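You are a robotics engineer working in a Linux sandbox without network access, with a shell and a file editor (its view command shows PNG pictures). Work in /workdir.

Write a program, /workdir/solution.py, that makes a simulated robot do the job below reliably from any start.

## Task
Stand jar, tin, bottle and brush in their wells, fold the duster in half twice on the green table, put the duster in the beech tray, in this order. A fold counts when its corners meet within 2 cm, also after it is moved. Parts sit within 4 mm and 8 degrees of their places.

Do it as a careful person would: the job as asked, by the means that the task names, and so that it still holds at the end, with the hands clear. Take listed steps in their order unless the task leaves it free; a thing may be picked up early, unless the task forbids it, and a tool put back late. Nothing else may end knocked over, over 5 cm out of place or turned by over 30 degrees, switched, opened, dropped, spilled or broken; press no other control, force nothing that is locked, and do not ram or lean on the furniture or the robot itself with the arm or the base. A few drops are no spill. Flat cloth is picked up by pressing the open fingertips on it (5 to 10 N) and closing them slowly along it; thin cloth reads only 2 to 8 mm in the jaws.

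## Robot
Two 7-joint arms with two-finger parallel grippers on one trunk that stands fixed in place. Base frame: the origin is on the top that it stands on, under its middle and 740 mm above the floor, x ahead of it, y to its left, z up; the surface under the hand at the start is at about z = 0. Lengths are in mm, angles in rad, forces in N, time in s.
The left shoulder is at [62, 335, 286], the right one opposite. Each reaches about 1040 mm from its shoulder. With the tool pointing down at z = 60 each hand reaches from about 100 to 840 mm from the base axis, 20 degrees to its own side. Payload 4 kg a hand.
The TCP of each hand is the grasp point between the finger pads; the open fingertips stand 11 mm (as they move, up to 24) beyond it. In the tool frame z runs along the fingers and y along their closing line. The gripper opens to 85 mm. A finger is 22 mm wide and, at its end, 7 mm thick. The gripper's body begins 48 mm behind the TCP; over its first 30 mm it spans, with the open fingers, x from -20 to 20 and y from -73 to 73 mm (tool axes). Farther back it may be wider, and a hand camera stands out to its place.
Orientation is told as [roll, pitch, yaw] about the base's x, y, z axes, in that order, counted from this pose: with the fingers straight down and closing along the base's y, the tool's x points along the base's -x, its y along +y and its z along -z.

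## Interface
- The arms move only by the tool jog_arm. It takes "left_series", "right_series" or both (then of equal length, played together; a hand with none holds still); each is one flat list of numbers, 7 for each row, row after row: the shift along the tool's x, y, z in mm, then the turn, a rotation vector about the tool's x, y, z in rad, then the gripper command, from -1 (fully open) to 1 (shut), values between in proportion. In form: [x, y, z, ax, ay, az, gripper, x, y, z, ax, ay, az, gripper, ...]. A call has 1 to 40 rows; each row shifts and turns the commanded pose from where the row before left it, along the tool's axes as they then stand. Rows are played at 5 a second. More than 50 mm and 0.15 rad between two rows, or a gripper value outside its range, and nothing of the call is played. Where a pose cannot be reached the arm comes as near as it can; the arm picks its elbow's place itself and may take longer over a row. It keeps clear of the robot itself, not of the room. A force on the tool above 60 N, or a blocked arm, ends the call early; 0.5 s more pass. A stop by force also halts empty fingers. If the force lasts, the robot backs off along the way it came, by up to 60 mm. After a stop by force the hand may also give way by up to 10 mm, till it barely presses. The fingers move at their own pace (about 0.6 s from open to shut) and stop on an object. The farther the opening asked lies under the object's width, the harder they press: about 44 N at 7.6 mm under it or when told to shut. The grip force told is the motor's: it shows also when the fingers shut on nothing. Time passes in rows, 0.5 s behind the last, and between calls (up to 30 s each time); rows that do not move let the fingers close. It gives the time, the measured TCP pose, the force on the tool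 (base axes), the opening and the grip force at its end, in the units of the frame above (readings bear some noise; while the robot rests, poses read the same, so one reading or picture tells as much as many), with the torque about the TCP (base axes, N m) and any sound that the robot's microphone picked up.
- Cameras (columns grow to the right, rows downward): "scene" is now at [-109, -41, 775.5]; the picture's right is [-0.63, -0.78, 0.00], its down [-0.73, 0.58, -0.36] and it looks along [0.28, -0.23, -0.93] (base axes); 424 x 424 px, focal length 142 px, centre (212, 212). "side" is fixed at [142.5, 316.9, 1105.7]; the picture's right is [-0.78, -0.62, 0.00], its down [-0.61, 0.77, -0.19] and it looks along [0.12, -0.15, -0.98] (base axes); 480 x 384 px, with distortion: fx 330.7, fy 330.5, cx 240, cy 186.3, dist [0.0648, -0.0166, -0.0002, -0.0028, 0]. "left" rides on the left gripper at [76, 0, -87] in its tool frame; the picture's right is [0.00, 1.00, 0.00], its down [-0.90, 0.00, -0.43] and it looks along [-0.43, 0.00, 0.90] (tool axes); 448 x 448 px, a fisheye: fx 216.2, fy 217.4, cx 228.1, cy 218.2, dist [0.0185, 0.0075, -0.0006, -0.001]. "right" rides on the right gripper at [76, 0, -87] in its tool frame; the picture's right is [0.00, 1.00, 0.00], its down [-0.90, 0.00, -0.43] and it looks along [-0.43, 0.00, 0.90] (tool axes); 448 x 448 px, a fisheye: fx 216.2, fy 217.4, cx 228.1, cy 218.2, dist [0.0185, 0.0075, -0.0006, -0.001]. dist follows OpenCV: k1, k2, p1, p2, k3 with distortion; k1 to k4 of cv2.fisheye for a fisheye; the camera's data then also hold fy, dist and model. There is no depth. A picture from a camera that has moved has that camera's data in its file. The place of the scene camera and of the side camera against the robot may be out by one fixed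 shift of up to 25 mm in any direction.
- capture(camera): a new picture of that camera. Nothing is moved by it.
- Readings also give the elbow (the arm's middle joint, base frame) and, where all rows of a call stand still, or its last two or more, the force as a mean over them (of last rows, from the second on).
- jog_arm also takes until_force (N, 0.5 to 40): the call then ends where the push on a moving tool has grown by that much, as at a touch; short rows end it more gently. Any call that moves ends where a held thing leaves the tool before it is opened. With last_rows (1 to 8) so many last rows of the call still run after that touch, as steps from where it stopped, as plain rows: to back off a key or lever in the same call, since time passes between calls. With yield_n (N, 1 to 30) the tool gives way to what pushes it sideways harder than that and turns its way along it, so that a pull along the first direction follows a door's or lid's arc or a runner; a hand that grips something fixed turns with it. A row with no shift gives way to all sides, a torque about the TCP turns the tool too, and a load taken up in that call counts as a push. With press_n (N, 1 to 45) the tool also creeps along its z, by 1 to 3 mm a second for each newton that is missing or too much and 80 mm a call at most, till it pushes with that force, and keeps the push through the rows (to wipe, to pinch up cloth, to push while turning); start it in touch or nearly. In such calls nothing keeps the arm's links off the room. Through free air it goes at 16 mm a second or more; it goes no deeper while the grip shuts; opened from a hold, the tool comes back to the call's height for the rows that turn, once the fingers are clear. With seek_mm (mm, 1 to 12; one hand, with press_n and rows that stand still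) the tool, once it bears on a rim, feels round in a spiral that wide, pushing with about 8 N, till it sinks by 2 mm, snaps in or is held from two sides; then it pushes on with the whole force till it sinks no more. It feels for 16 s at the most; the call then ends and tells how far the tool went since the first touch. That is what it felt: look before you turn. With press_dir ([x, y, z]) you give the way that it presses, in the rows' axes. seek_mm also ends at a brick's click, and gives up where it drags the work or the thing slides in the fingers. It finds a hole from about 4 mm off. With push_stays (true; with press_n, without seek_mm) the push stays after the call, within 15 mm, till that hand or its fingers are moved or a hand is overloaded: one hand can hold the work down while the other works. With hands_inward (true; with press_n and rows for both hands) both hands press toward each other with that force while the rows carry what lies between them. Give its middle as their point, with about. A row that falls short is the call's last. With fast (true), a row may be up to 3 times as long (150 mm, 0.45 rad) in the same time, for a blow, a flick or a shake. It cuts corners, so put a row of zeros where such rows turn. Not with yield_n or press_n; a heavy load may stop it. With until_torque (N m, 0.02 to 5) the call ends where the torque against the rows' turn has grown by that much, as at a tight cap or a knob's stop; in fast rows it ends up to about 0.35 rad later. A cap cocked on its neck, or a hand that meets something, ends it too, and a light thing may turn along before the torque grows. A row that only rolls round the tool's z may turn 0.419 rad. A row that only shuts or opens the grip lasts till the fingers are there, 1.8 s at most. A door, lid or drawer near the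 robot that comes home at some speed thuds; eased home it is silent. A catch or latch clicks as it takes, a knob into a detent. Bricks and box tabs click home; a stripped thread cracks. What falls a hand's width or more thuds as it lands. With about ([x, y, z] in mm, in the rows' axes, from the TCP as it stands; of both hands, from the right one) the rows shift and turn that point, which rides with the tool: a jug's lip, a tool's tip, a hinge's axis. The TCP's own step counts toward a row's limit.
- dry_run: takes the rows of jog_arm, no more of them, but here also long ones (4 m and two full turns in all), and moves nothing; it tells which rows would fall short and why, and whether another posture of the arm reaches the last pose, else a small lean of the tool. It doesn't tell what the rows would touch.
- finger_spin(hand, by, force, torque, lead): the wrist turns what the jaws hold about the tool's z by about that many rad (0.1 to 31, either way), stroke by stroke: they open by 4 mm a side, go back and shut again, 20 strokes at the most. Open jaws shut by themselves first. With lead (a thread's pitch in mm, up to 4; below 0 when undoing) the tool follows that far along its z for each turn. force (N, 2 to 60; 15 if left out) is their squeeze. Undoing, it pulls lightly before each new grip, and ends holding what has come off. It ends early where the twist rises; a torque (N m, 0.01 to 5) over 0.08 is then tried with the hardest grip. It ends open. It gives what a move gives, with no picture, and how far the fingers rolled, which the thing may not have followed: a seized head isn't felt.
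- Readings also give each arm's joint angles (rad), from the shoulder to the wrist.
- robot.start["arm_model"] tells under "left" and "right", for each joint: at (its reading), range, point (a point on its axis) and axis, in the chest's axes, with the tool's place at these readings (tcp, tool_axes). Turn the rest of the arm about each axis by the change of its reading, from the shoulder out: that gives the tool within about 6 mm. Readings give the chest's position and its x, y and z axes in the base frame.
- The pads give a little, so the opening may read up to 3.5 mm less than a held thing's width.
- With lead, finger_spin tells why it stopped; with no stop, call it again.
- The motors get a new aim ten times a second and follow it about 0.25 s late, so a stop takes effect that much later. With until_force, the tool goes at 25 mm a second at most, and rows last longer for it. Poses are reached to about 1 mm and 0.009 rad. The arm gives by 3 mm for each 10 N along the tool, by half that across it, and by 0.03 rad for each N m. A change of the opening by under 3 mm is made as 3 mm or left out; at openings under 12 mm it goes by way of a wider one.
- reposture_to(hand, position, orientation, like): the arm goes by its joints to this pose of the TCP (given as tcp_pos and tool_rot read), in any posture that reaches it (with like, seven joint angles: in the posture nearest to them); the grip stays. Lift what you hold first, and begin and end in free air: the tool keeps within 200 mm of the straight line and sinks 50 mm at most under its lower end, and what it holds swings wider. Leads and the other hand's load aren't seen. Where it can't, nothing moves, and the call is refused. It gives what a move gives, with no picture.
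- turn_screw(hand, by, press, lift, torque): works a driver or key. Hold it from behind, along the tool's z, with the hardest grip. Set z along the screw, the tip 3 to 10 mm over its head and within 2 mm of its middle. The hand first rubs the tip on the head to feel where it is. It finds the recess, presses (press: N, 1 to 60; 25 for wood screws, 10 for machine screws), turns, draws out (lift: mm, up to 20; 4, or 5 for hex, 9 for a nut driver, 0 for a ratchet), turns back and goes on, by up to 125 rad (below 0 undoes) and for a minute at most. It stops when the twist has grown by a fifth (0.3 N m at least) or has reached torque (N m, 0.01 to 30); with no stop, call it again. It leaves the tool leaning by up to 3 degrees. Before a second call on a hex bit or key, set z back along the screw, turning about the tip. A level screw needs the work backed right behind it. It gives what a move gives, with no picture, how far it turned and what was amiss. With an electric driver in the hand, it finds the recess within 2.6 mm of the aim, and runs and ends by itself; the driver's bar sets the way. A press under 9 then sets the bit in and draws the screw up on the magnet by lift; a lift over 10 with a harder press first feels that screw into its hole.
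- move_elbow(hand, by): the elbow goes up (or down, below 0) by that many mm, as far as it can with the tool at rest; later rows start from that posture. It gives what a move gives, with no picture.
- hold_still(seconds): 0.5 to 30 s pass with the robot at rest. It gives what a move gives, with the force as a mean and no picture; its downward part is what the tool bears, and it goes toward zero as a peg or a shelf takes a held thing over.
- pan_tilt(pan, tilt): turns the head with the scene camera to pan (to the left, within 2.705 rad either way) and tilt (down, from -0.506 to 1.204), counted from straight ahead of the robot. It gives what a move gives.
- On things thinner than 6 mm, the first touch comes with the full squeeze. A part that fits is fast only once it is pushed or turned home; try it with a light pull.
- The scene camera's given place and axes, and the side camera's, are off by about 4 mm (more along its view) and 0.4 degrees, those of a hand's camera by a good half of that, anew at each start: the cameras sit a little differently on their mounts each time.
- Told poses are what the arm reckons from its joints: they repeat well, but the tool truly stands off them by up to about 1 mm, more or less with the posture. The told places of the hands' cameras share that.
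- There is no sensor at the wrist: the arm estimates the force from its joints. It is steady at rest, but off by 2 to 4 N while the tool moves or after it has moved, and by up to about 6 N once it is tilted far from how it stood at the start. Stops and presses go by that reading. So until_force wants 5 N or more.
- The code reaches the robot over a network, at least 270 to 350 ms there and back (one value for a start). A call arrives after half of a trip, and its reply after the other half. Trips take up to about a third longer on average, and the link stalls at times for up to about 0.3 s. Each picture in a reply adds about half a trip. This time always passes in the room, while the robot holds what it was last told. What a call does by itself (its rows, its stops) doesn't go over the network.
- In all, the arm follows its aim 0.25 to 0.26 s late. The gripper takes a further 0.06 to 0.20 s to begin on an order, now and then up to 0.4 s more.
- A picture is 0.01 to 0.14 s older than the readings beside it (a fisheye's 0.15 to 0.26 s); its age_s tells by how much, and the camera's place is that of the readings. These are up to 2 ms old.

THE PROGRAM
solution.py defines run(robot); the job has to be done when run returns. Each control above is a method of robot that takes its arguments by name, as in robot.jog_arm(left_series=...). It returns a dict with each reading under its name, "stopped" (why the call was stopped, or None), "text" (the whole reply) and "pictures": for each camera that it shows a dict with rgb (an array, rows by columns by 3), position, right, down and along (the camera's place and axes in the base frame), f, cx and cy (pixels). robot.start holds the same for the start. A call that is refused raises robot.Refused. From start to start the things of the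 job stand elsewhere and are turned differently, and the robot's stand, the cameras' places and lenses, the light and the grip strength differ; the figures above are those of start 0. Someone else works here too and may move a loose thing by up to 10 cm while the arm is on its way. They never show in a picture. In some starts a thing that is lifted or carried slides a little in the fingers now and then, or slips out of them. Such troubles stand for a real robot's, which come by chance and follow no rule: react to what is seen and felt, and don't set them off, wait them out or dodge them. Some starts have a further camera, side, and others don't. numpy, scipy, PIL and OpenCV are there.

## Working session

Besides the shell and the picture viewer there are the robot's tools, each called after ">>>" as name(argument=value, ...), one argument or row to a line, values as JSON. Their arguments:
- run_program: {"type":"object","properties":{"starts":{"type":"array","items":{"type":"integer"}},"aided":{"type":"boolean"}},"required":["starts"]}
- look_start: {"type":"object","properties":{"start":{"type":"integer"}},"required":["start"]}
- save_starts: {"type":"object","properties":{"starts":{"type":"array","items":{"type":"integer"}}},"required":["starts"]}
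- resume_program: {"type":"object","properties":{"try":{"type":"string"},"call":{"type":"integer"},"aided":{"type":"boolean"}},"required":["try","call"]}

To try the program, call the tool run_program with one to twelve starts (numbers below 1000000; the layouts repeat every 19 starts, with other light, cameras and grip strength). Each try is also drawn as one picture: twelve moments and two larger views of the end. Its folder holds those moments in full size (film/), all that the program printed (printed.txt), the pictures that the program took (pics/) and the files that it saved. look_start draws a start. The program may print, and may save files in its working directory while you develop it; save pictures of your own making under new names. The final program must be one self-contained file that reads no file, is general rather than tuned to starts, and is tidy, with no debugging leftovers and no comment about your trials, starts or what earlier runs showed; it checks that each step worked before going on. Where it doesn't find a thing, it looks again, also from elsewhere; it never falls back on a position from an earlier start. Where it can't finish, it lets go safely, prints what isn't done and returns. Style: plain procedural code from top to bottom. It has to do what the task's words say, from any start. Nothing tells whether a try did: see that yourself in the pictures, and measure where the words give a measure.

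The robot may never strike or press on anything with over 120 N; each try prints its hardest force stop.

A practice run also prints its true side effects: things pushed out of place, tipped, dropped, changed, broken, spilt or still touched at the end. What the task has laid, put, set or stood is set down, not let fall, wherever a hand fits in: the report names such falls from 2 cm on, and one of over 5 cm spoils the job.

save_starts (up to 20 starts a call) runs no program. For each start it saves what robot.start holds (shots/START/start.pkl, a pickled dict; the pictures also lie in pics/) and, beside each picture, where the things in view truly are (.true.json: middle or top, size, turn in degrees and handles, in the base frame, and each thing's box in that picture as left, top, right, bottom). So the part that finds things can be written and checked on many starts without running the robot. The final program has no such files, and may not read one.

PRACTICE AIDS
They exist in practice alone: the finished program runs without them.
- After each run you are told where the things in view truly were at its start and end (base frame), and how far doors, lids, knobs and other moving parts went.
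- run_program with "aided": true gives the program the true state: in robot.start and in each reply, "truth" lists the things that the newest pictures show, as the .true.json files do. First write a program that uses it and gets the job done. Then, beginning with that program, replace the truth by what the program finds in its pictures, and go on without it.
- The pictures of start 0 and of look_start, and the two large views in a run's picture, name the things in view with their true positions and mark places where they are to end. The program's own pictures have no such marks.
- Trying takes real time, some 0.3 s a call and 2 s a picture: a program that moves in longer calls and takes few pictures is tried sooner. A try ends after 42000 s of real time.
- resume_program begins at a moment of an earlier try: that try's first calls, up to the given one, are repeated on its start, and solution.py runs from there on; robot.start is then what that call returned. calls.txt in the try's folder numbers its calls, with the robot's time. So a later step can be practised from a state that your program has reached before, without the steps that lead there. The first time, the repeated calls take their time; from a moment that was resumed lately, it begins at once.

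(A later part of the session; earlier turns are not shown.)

```bash
cd /workdir; cat dev/x8.py dev/x22.py dev/x23.py; cat dev/lib.py dev/lay.py dev/build.sh dev/crops.py dev/brief.py; ls runs | tail -40; df -h /workdir | tail -1
```

```text
import json
def gaps():
    C=true_corners(); return [round(float(norm(C[i]-C[j]))) for i in range(4) for j in range(i)]
def rec(stage,way,**k):
    C=true_corners(); o=np.argsort(-C[:,2])
    d=dict(stage=stage,v=arm['robot'].k,t=arm['readings']['time_s'],way=np.round(way,3).tolist(),C=C.tolist(),lifted=arm.get('lifted'),**k)
    open('rec.jsonl','a').write(json.dumps(d)+'\n')
def leans(p): return [round(float(-lean_of(p['paths'][h][1][-1])@p['way']),2) for h in HANDS]
def run(robot):
    spy=Spy(robot); spy.quiet=True; R=np.random.default_rng(int(abs(robot.start['left_tcp_pos'][0])*10)); out=[]
    begin(spy)
    try:
        stand_in_wells(); clock('items')
        for h in HANDS: calibrate(h)
        while arm['readings']['time_s']<LIMIT:
            try:
                square=spread_duster(); clock('flat'); rec('flat',[0,0,0]); out.append(f'F{arm["readings"]["time_s"]:.0f}')
                b=float(R.choice([3,6])); p=plan_first_fold(square,b); lift_and_lay(p)
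                s=look_at_duster(340.); rec('half',p['way'],bias=b,lean=leans(p),cost=p['cost']); out.append(f'h{sorted(gaps())[1]}')
                b=float(R.choice([8,14])); p=plan_second_fold(half_fold(s),b); lift_and_lay(p)
                look_at_tray()
                s=look_at_duster(260.); rec('quarter',p['way'],bias=b,lean=leans(p),cost=p['cost']); out.append(f'q{max(gaps())}')
                inset,width=[(14,38),(20,55)][R.integers(2)]
                way=carry_to_tray(*fold_edge(s,p['way']),inset,width)
                s=look_at_duster(260.); rec('tray',way,inset=inset,width=width); out.append(f't{max(gaps())}')
            except Trouble as t:
                print('Again:',t); out.append('x'); release_duster()
    except Trouble as t: print('TROUBLE',t)
    except Exception: print('TROUBLE',traceback.format_exc()[-600:])
    clock('end'); print('!',*out)
LIMIT=1300
X,Y=np.eye(3)[:2]; Z0=np.zeros(3)
def carry_test(tag,inner,width,hi,ho,lead=.3):
    sight=look_at_duster(280.); C,d=true_C(sight); f=min([angle_of(d)+s for s in (np.pi/2,-np.pi/2)],key=lambda f:abs(wrap(f-angle_of(C-SHOULDER['left']))))
    scene['solids'].pop('duster'); park('right')
    def at(o,z):
        tilt=np.clip((hi-ho)/(o+7),-.15,.15); axes=tool_axes(f,d*tilt)
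        return tip_pose(C-d*(inner-width/2)+UP*(z+(hi+ho)/2 if o>20 else z+hi-2*(hi>ho)),axes,o)
    travel('left',at(width,70),opening=width,lowest=90.); move('left',at(width,16)); jog({'left':[at(width,0)]*2},pressing=True,step=8.); F=wrench('left')[2]
    os=[width*s for s in (.9,.8,.7,.6,.5,.4,.3,.2,.1,0,0,0)]
    jog({'left':[at(o,0) for o in os]},{'left':os},pressing=True); o1=opening_of('left'); shot(f'{tag} shut','left',C,70,4)
    p=C-d*(inner-width/2); hang=219-inner; A=lambda s,z,l=0.: tip_pose(p+d*s+UP*z,tool_axes(f,d*l))
    jog({'left':[A(0,12),A(-5,30),A(-30,90),A(-70,160),A(-120,hang+45)]},step=20); rel(f'{tag} air F{F} {o1}',d); shot('air','left',p-d*120+UP*140,130,4)
    run=hang*1.55
    jog({'left':[A(-run,hang+30)]+[A(-run*a,max(hang*b,14),lead*(1-a)) for a,b in LAY_CURVE[1:]]},step=22)
    set_opening('left',24.,3); jog({'left':[shifted(pose_of('left'),-pose_of('left')[1][:,2]*k+d*k*.3) for k in (10,30,100)]}); rel('released',d); print('!  ',spread4())
    expect_duster(C-d*100); s=look_at_duster(280.); closeup(s['box'][0],tag,dist=250,half=130); save_crops(4)
def run(robot):
    spy=resume(robot,'045_start11',12); spy.quiet=True
    fold2(IF=8,stretch=4)
    carry_test('scoop',40,56,4.,-.5)
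    carry_test('pinch',52,38,3.,3.)
X,Y=np.eye(3)[:2]; Z0=np.zeros(3)
def run(robot):
    spy=resume(robot,'045_start11',12); spy.quiet=True
    sight=look_at_duster(340.); mid,along,inward,L,W=half_frame(sight); along=along*np.sign(along[1])
    fold=mid+inward*extent(sight,mid,inward); rel('before',Y); keep=scene['solids'].pop('duster')
    R=lambda s,i,z: tip_pose(fold+along*s-inward*i+UP*z,tool_axes(angle_of(inward)),80.)
    go('right',R(0,8,60),opening=80.,lowest=80.)
    def S(tag): rel(f'{tag} F{wrench("right")[2]}',Y)
    jog({'right':[R(0,8,20),R(0,8,1)]},pressing=True,step=5.); S('press'); jog({'right':[R(0,8,25)]}); S('up')
    for s in (-90,90):
        jog({'right':[R(s,8,25),R(s,8,1),R(s,8,25)]},step=5.); S(f'press {s}')
    for s in (0,-90,90):
        jog({'right':[R(s,22,25),R(s,22,8),R(s,2,3),R(s,2,25)]},step=5.); S(f'wipe {s}')
    scene['solids']['duster']=keep
    fold2(IF=10,IM=16,stretch=4,LEAD=.7)
import glob,pickle,sys,json,os,time
sys.path.insert(0,'/workdir/dev')
for _f in sorted(glob.glob('/workdir/src/[a-y]_*.py')): exec(compile(open(_f).read(),_f,'exec'))
from layouts import load
def start_views(i):
    s=pickle.load(open(f'/workdir/shots/{i}/start.pkl','rb')); note(s)
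    return {c:make_view(p,c) for c,p in s['pictures'].items()}
def bgr(im): return np.clip(im,0,255).astype(np.uint8)[...,::-1].copy()
def sheet(ims,n,out='/workdir/out/t.png',scale=1):
    H=max(i.shape[0] for i in ims); W=max(i.shape[1] for i in ims)
    ims=[cv2.copyMakeBorder(i,0,H-i.shape[0],0,W-i.shape[1],0) for i in ims]
    while len(ims)%n: ims.append(ims[0]*0)
    im=np.vstack([np.hstack(ims[k:k+n]) for k in range(0,len(ims),n)])
    cv2.imwrite(out,cv2.resize(im,None,fx=scale,fy=scale,interpolation=cv2.INTER_AREA if scale<1 else cv2.INTER_CUBIC))
def pkl(path):
    d=pickle.load(open(path,'rb')); note(d['readings']); scene.update(d['scene']); v=make_view(d['picture'],d['camera']); v['truth']=d.get('truth'); return v
def run_views(run,ks=None):
    fs=sorted(glob.glob(f'/workdir/runs/{run}/v*.pkl'))
    return [pkl(f) for k,f in enumerate(fs,1) if ks is None or k in ks]
_h=open('/workdir/dev/harness.py').read(); exec(_h[_h.index('def draw_sight'):_h.index('# end of shared') if '# end of shared' in _h else None])
def duster_truth(v):
    T=v['truth']; T=T['things'] if isinstance(T,dict) else T
    return [t for t in T if t['name']=='duster'][0]
def old_sight(run,k):
    v=pkl(f'/workdir/runs/{run}/v{k:03d}.pkl'); t=duster_truth(v)
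    return read_duster(v,at_height(np.array(t['centre']))),np.array(t['own_corners'])
exec(open('/workdir/dev/lib.py').read())
from layouts import rect
def true_scene(i):
    T=load(i); S={}
    def yaw(t): return math.radians([v for k,v in t.items() if 'deg' in k or 'turn' in k or 'yaw' in k][0])
    t=T['green table_top']; scene['table']=at_height(np.array(t['top'],float)),yaw(t),*TABLE_SIZE
    for n,k,size,h in(('holder','oak holder',HOLDER_SIZE,HOLDER_TOP),('board','polish board',BOARD_SIZE,BOARD_TOP),('tray','beech tray',TRAY_SIZE,TRAY_TOP)):
        t=T.get(k) or T[k+'_top']; S[n]=(at_height(np.array(t.get('centre') or t['top'],float)),yaw(t),*size),h
    scene['solids']=S
    for n in BANDS: keep_item(n,well_of(n),UP)
    choose_parks()
    return T
def plot(k=0.22):
    im=np.zeros((int(1500*k),int(1900*k),3),np.uint8)
    P=lambda p:(int((1100-p[1])*k),int((1000-p[0])*k))
    def box(b,c): cv2.polylines(im,[np.array([P(q) for q in rect(b[0],b[2:],math.degrees(b[1]))])],True,c,1)
    box(scene['table'],(0,160,0))
    for n,(b,h) in scene['solids'].items(): box(b,(0,200,255) if n!='board' else (180,180,180))
    for f in (*SHOULDER.values(),(0,0)): cv2.circle(im,P(f),int(50*k),(255,255,255),-1)
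    return im,P,box
cd /workdir; cat src/[a-y]_*.py $1 > solution.py
# crops.py columns scale half_mm run:k,k,k ...
exec(open('/workdir/dev/lib.py').read())
n,sc,half=int(sys.argv[1]),float(sys.argv[2]),float(sys.argv[3]); ims=[]
for a in sys.argv[4:]:
    run,ks=a.split(':')
    ks=[k for part in ks.split(',') for k in (range(int(part.split('-')[0]),int(part.split('-')[-1])+1))]
    for k in ks:
        v=pkl(f'/workdir/runs/{run}/v{k:03d}.pkl')
        try: t=duster_truth(v); C=np.array(t['own_corners']); c=np.array(t['centre'])
        except Exception: C=[]; c=scene['solids']['duster'][0][0]
        st=half/150; P=grid(c,half,st,3); im=bgr(sample(v['rgb'],project(v,P))[::-1,::-1])
        for i,q in enumerate(C):
            p=tuple(int(x) for x in (P[-1,-1]-q)[1::-1]/st); cv2.circle(im,p,2,(255,0,255),-1); cv2.putText(im,f'{i}z{q[2]:.0f}',(min(p[0]+3,265),p[1]+(i-1)*3),0,.35,(0,255,255))
        cv2.putText(im,f'{run.split("start")[1]} {k}',(2,12),0,.45,(255,255,255)); ims.append(im)
sheet(ims,n,scale=sc)
import sys,re
for run in sys.argv[1:]:
    L=open(f'/workdir/runs/{run}/log.txt').read().split('\n'); i=[k for k,l in enumerate(L) if '== items' in l]
    out=[]
    for l in L[i[0] if i else 0:]:
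        if l.startswith('sight'): m=re.match(r'sight v0*(\d+) t=(\d+) area (\S+)',l); out.append(f'| {m[1]}:{m[3][1:] if m[3][0]=="0" else "1."}')
        elif l.startswith('pair'): p=l.split(); out.append(f'P{p[2]}/{float(p[1]):.1f}')
        elif l.startswith('hang'): out.append('H'+l[5])
        elif l.startswith('to tray'): out.append('T')
        elif l.startswith('lifted'): out.append(l[7:].replace(' ',''))
        elif l.startswith('carry'): out.append('slip' if 'left the tool' in l else 'FORCE' if 'force' in l else 'reach')
        elif l.startswith(('Looking again','Again')): out.append('<'+l.split(':',1)[1].strip()[4:34]+'>')
        elif '== flat' in l: out.append('FLAT')
        elif l.startswith('sort '): out.append('sort')
    print(run[4:],' '.join(out),'\n')
033_start9
034_start9
035_start0
035_start1
035_start10
035_start11
035_start13
035_start14
035_start2
035_start3
035_start4
035_start5
035_start7
035_start9
036_start1
037_start11
038_start11
039_start1
040_start1
041_start11
042_start11
043_start11
044_start11
045_start11
046_start11
047_start11
048_start11
049_start11
050_start11
051_start11
052_start11
053_start11
054_start11
055_start11
056_start11
057_start11
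058_start11
059_start11
060_start11
061_start11
/dev/vda        252G  4.5G   77G   6% /
```

```bash
cd /workdir; python3 dev/brief.py 035_start1 035_start10 035_start11 035_start14 035_start2 035_start4 035_start5; for s in 0 3 7 9 13; do echo "--- $s"; tail -n 6 runs/035_start$s/log.txt | cut -c1-220; done
```

```text
start1 | 42:.19 Hl [0.0] <left hand has not caught the d> | 43:.19 Hr [3.6] | 44:.35 Hr [2.8] | 45:.33 P148/2.4 [2.0,2.8] | 46:.48 P206/1.6 [1.6,3.2] | 47:.86 P206/1.1 [2.0,2.0] | 48:.91 P204/0.6 [2.4,2.8] | 49:.95 P200/0.8 [2.0,0.0] <right hand has not caught the > | 51:.99 P206/1.0 [2.4,2.0] | 52:.98 P206/0.9 [2.0,2.0] | 53:.97 P200/0.9 [2.0,2.0] | 54:.96 P200/0.9 [2.0,2.4] | 55:.99 FLAT P273/0.1 [2.4,2.0] | 56:.53 P112/0.1 [1.6,2.4] | 58:.35 T [3.6] | 59:.37 | 60:.35 P120/5.5 [6.4,2.0] | 61:.34 P132/2.8 [2.0,2.4] | 62:.37 P176/1.1 [2.0,2.0] | 63:.91 P200/0.8 [2.0,2.0] | 64:.92 P200/0.8 [1.6,2.4] | 65:.95 P200/0.8 [2.0,2.0] | 66:.96 P200/0.8 [2.0,2.0] | 67:.94 P192/1.0 [2.0,2.4] | 68:.97 P206/1.1 [2.0,2.0] | 69:.97 P196/0.9 [2.0,2.0] | 70:.97 P206/1.0 [2.0,2.4] | 71:.95 P206/1.1 [2.0,2.0] | 72:.95 P196/1.0 [1.6,2.0] | 73:.96 P196/0.9 [2.0,2.0] <duster could not be spread> 

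start10 | 28:.15 Hl [2.4] | 29:.33 P108/6.4 [1.9,0.0] <left hand has not caught the d> | 30:.34 Hr [2.4] | 31:.38 P156/2.0 [3.2,2.4] | 32:.67 P184/2.2 [2.4,1.9] | 33:.80 P196/1.7 [1.9,3.2] | 34:.77 P196/1.8 [2.7,1.9] sort | 35:.93 P196/0.9 [1.9,1.9] | 36:.91 P204/0.7 [1.6,3.2] | 37:.98 P204/0.8 [2.4,2.4] | 38:.97 P206/1.0 [2.4,1.9] | 39:1. FLAT P274/0.1 [2.4,2.4] | 40:.53 P112/0.3 [0.0,2.7] <left hand has not caught the d> | 41:.49 P184/1.0 [2.4,2.7] | 42:.47 P192/1.8 [1.9,5.7] | 43:.47 P206/4.1 [2.7,5.1] | 44:.49 P206/2.9 [3.2,5.9] | 45:.48 P206/2.7 [2.7,6.5] | 46:.47 P206/2.6 [2.7,5.7] | 47:.47 P176/2.4 [2.7,3.5] | 48:.46 P206/2.3 [1.9,2.7] | 49:.98 FLAT P275/0.1 [2.4,2.4] | 50:.53 P109/0.2 [1.9,2.7] | 52:.34 T [1.9] | 53:.34 

start11 | 31:.18 Hl [2.3] | 32:.37 Hr [1.9] | 33:.41 P200/1.2 [2.3,2.3] | 34:.94 P200/1.2 [1.5,1.9] | 35:1. P204/1.3 [2.3,2.3] | 36:.99 P200/1.3 [1.5,1.9] reach | 37:.96 P206/2.8 sort sort <left hand cannot get there.> | 38:.97 P196/2.7 [2.3,1.9] | 39:.94 P204/1.3 [1.9,2.7] | 40:.96 P204/1.4 [4.9,1.9] | 41:.96 P206/1.4 [1.9,1.9] | 42:.97 FLAT P272/0.2 [2.3,2.3] | 43:.52 P111/0.1 [3.4,1.9] | 45:.28 T [1.9] | 46:.31 | 47:.29 Hl [2.3] | 48:.50 P180/3.3 sort sort <left hand cannot get there.> | 49:.49 P206/2.0 [1.9,7.2] | 50:.94 P200/1.3 [1.9,1.9] | 51:.98 P204/1.1 [2.3,1.9] | 52:.97 P196/1.6 [2.3,1.9] | 53:.95 P196/1.3 [2.3,2.3] | 54:.97 P196/1.4 [1.5,1.9] | 55:.94 P204/1.2 [1.9,2.3] | 56:.96 P200/1.4 [2.3,1.9] | 57:.98 P204/1.1 [2.3,1.9] | 58:.97 P196/1.3 [2.3,1.9] | 59:.97 P200/1.5 [2.3,1.9] | 60:.98 FLAT P272/0.1 [2.3,1.9] | 61:.52 P109/0.1 [3.4,3.0] | 63:.29 T [4.9] | 64:.30 

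start14 | 28:.17 Hl [2.0] | 29:.39 P184/6.2 [2.4,4.4] reach reach reach reach reach reach | 31:.26 P172/4.5 [5.6,2.8] reach | 32:.33 Hr [2.4] | 33:.40 P206/4.3 [1.6,3.2] | 34:.72 P136/4.5 [3.2,2.0] | 35:.85 P180/4.3 [2.8,2.0] reach | 36:.91 P164/5.2 [2.4,2.4] reach reach reach reach | 38:.45 P152/6.1 sort sort <left hand cannot get there.> | 39:.45 P152/5.6 sort sort <left hand cannot get there.> | 40:.45 P148/6.0 sort sort <left hand cannot get there.> | 41:.45 P152/5.9 sort sort <left hand cannot get there.> | 42:.45 P152/5.8 sort sort <left hand cannot get there.> | 43:.45 P152/5.3 sort sort <left hand cannot get there.> <duster could not be spread> | 44:.45 P152/5.8 sort sort <left hand cannot get there.> | 45:.45 P152/6.1 sort [3.6,2.8] | 46:.68 P200/4.8 [2.4,2.4] | 47:.90 P180/5.2 [11.2,2.8] | 48:.90 P196/4.2 [2.0,2.0] | 49:.90 P200/6.8 sort sort <left hand cannot get there.> | 50:.90 P204/6.4 sort sort <left hand cannot get there.> | 51:.90 P204/6.4 sort sort <left hand cannot get there.> | 52:.90 P204/6.3 sort sort <left hand cannot get there.> | 53:.90 P200/6.5 sort sort <left hand cannot get there.> | 54:.90 P200/6.5 sort sort <left hand cannot get there.> | 55:.90 P200/6.6 sort sort <left hand cannot get there.> | 56:.90 P204/6.5 sort sort <left hand cannot get there.> | 57:.90 P204/6.6 sort sort <left hand cannot get there.> <duster could not be spread> 

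start2 | 52:.15 Hr sort sort <right hand cannot get there.> | 53:.15 Hr sort sort <right hand cannot get there.> | 54:.15 Hr sort sort <right hand cannot get there.> | 55:.15 Hr sort sort <right hand cannot get there.> | 56:.15 Hr sort sort <right hand cannot get there.> | 57:.15 Hr sort sort <right hand cannot get there.> | 58:.15 Hr sort sort <right hand cannot get there.> | 59:.15 Hr sort sort <right hand cannot get there.> | 60:.15 Hr sort sort <right hand cannot get there.> | 61:.15 Hr sort sort <right hand cannot get there.> | 62:.15 Hr sort sort <right hand cannot get there.> | 63:.15 Hr sort sort <right hand cannot get there.> | 64:.15 Hr sort sort <right hand cannot get there.> | 65:.15 Hr sort sort <right hand cannot get there.> <duster could not be spread> | 66:.15 Hr sort sort <right hand cannot get there.> | 67:.15 Hr sort sort <right hand cannot get there.> | 68:.15 Hr sort sort <right hand cannot get there.> | 69:.15 Hr sort sort <right hand cannot get there.> | 70:.15 Hr sort sort <right hand cannot get there.> sort | 71:.15 Hr sort sort <right hand cannot get there.> | 72:.15 Hr sort sort <right hand cannot get there.> | 73:.15 Hr sort sort <right hand cannot get there.> | 74:.15 Hr sort sort <right hand cannot get there.> | 75:.15 Hr sort sort <right hand cannot get there.> | 76:.15 Hr sort sort <right hand cannot get there.> | 77:.15 Hr sort sort <right hand cannot get there.> | 78:.15 Hr sort sort <right hand cannot get there.> | 79:.15 Hr sort sort <right hand cannot get there.> <duster could not be spread> 

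start4 | 31:.15 Hl [2.0] | 32:.54 P196/4.7 [2.0,2.0] sort | 33:.91 P200/3.8 [1.6,2.0] | 34:.87 P196/2.7 [2.0,2.0] | 35:.94 P200/4.1 [2.0,2.0] | 36:.92 P200/4.2 [2.0,1.6] | 37:.93 P206/4.2 [2.4,2.0] | 38:.98 FLAT P272/1.9 [2.8,2.4] | 39:.53 P111/7.6 sort sort <right hand cannot get there> | 40:.53 P200/4.1 [2.0,2.0] sort | 41:.98 P192/3.0 [2.0,2.0] | 42:.90 P200/3.9 [2.0,2.0] reach | 43:.97 P196/2.7 [2.0,1.6] | 44:1. FLAT P272/1.9 [2.4,2.4] | 45:.53 P110/7.1 [2.0,2.0] reach reach reach reach reach reach slip | 47:.38 T [4.8] | 48:.26 | 49:.28 Hl [2.0] | 50:.34 P136/5.8 [2.0,3.2] | 51:.42 P120/6.7 [2.0,1.6] reach reach reach reach | 52:.73 P192/3.5 [2.4,2.0] sort | 53:.91 P192/2.8 [2.0,2.0] | 54:.89 P206/4.1 [2.0,2.0] | 55:.94 P200/3.0 [1.6,2.0] | 56:.95 P204/3.0 sort sort <left hand cannot get there.> | 57:.95 P200/3.0 sort sort <left hand cannot get there.> | 58:.95 P200/3.2 sort sort <left hand cannot get there.> | 59:.95 P200/3.0 sort sort <left hand cannot get there.> | 60:.95 P200/3.1 sort sort <left hand cannot get there.> | 61:.96 P200/2.9 sort sort <left hand cannot get there.> | 62:.95 P196/3.1 sort sort <left hand cannot get there.> <duster could not be spread> 

start5 | 31:.23 Hl [2.9] | 33:.34 P206/3.2 sort sort [2.2,1.4] | 34:.63 P152/2.2 [2.2,2.5] | 35:.82 P204/1.1 [2.2,2.5] | 36:.85 P200/1.3 [2.2,2.5] | 37:.86 P200/1.3 [0.0,2.5] <left hand has not caught the d> | 39:.86 P200/1.3 [0.7,2.5] slip | 40:.37 P124/2.8 [2.5,2.2] | 41:.63 P144/2.3 [1.4,6.5] | 42:.68 P206/2.5 [2.5,2.2] reach reach reach reach | 43:.99 P206/1.1 [2.5,1.4] | 44:.99 P204/1.0 [2.2,1.4] | 45:.99 P200/1.2 [2.5,2.5] | 46:.99 FLAT P274/0.2 [2.5,2.5] | 47:.53 P112/0.8 [3.6,2.9] | 49:.30 T [2.2] | 50:.32 | 51:.31 Hl [2.2] | 52:.43 Hr [3.2] | 53:.36 P144/2.4 [3.2,2.9] | 54:.47 P164/2.4 [2.5,11.2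] | 55:.80 P188/1.6 [2.9,2.5] | 56:.94 P188/1.7 [2.2,2.2] | 57:.94 P200/1.3 [1.4,2.2] | 58:.97 P204/1.5 [2.9,2.2] | 59:.97 P200/1.1 [2.2,2.5] | 60:.98 P200/1.2 [1.4,2.2] | 61:.98 P196/1.3 [2.2,1.4] | 62:.99 P204/1.3 [2.5,2.2] | 63:.96 P204/1.3 [2.9,2.5] | 64:.93 P196/1.3 [1.4,2.5] <duster could not be spread> 

--- 0
    values = cv2.remap(image, padded.reshape(-1, 1024, 2), None, cv2.INTER_LINEAR)
cv2.error: OpenCV(4.12.0) /io/opencv/modules/imgproc/src/imgwarp.cpp:1703: error: (-215:Assertion failed) !_map1.empty() in function 'remap'


   == end call 114 sim 363.7 wall 424
!
--- 3
    values = cv2.remap(image, padded.reshape(-1, 1024, 2), None, cv2.INTER_LINEAR)
cv2.error: OpenCV(4.12.0) /io/opencv/modules/imgproc/src/imgwarp.cpp:1703: error: (-215:Assertion failed) !_map1.empty() in function 'remap'


   == end call 47 sim 140.9 wall 200
!
--- 7
    values = cv2.remap(image, padded.reshape(-1, 1024, 2), None, cv2.INTER_LINEAR)
cv2.error: OpenCV(4.12.0) /io/opencv/modules/imgproc/src/imgwarp.cpp:1703: error: (-215:Assertion failed) !_map1.empty() in function 'remap'


   == end call 42 sim 131.5 wall 195
!
--- 9
    values = cv2.remap(image, padded.reshape(-1, 1024, 2), None, cv2.INTER_LINEAR)
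cv2.error: OpenCV(4.12.0) /io/opencv/modules/imgproc/src/imgwarp.cpp:1703: error: (-215:Assertion failed) !_map1.empty() in function 'remap'


   == end call 58 sim 166.9 wall 221
!
--- 13
    values = cv2.remap(image, padded.reshape(-1, 1024, 2), None, cv2.INTER_LINEAR)
cv2.error: OpenCV(4.12.0) /io/opencv/modules/imgproc/src/imgwarp.cpp:1703: error: (-215:Assertion failed) !_map1.empty() in function 'remap'


   == end call 40 sim 116.5 wall 178
!
```

```bash
cd /workdir; cat dev/t6.py; python3 dev/t6.py 2>&1 | tail -3
```

```text
exec(open('/workdir/dev/lay.py').read())
ims=[]
for i in range(19):
    T=true_scene(i); im,P,box=plot(.2)
    d=T['duster']; cv2.circle(im,P(d['centre']),16,(255,80,0),-1)
    for h in HANDS: cv2.circle(im,P(SHOULDER[h]),int(720*.2),(70,70,70),1)
    cv2.putText(im,str(i),(3,14),0,.5,(255,255,255)); ims.append(im[:,:])
sheet(ims,5,scale=.85)
```

View /workdir/out/t.png

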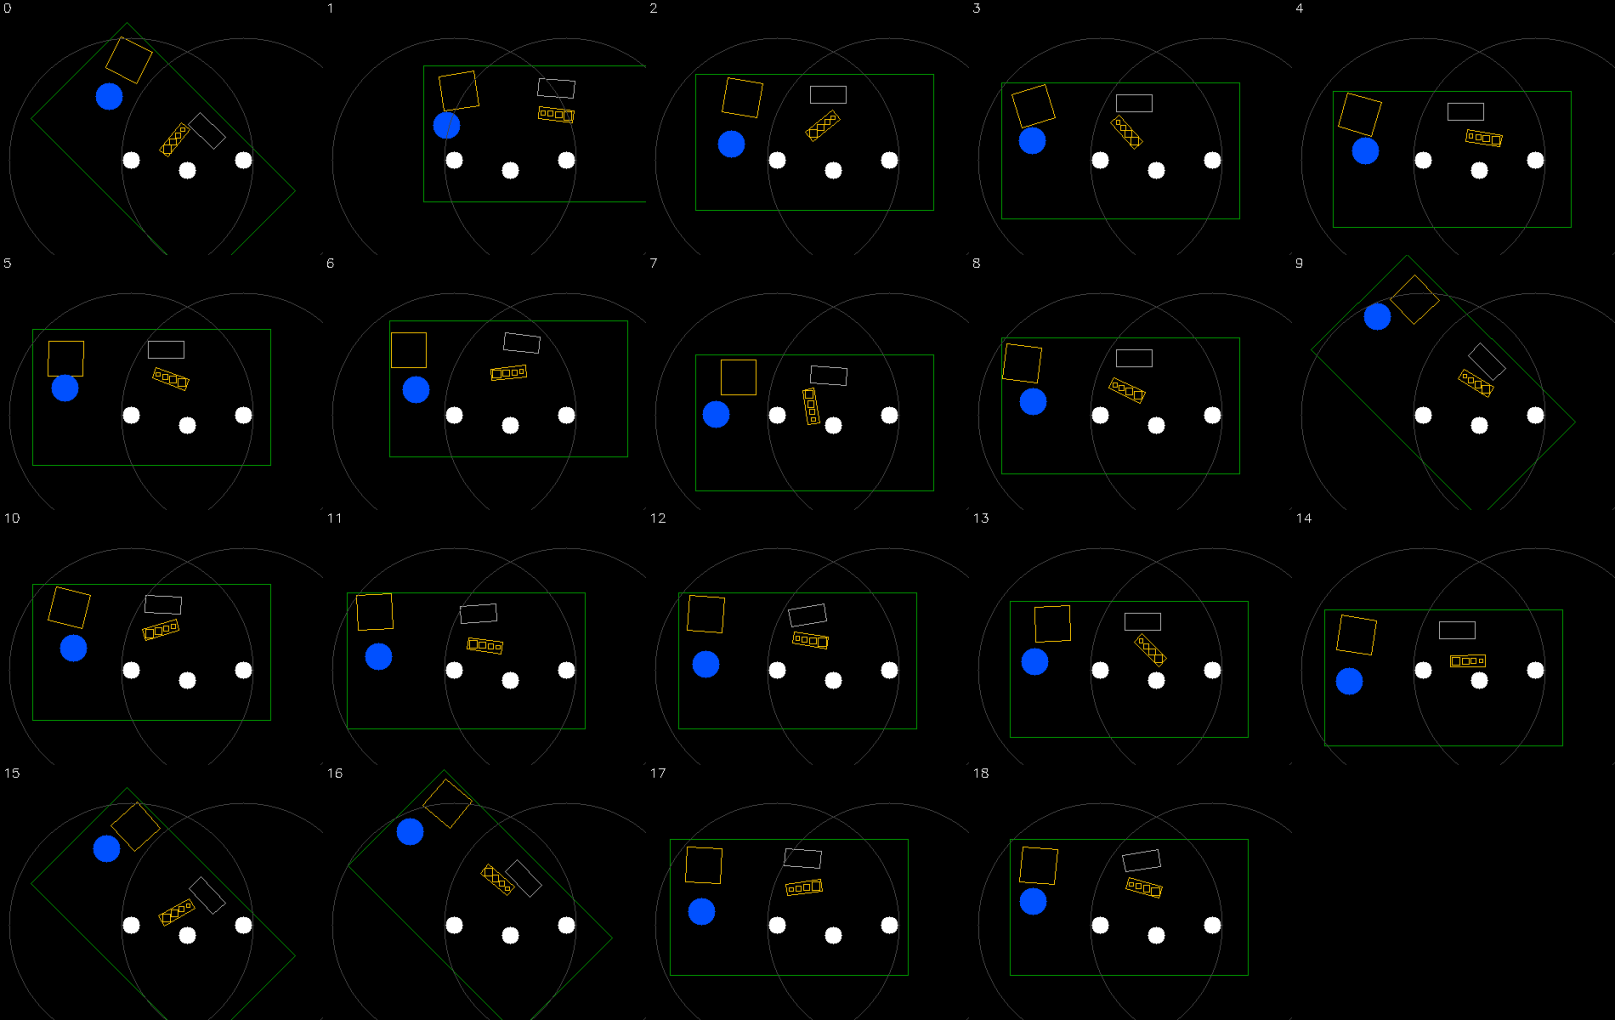

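```bash
cd /workdir; python3 dev/crops.py 6 0.85 230 035_start1:47,48,49,51 035_start10:35-38 035_start11:34,35,50,51 035_start4:33-37 035_start5:35,36,43,56,57 035_start14:36,47
```

```text
(no output)
```

View /workdir/out/t.png

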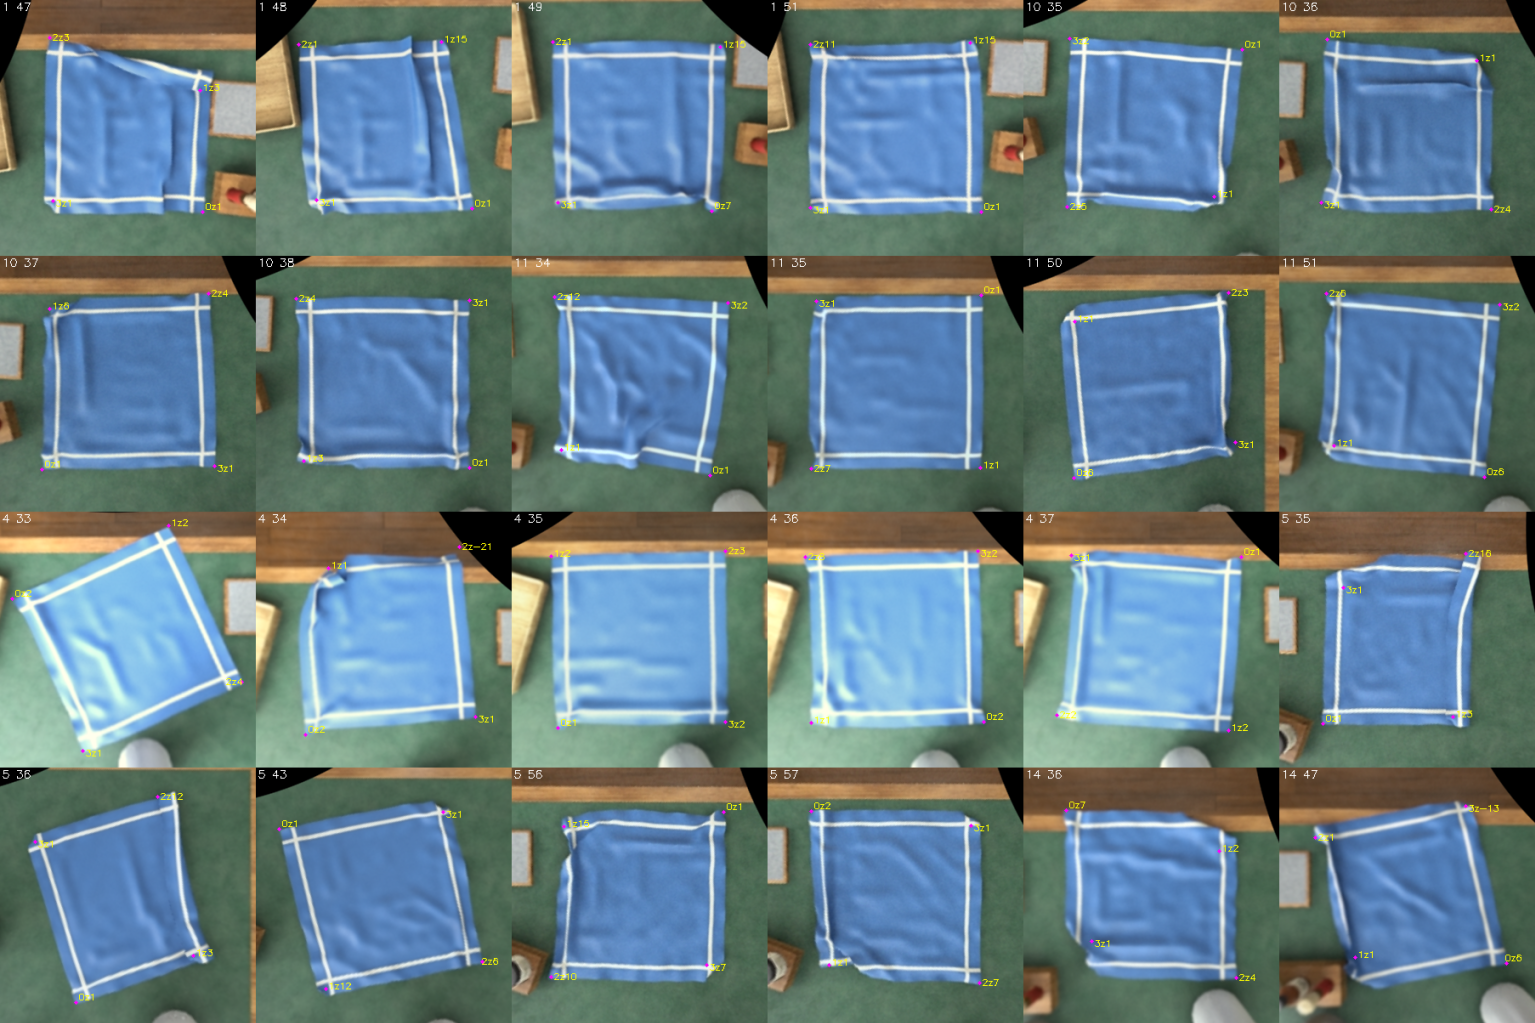

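```bash
cd /workdir; python3 dev/crops.py 7 0.72 200 035_start1:42,44,45,46 035_start10:28,29,31 035_start11:31,32,33 035_start14:28,29 035_start4:31,32 035_start5:31,33,34,52,53 035_start2:52 035_start14:33
```

```text
(no output)
```

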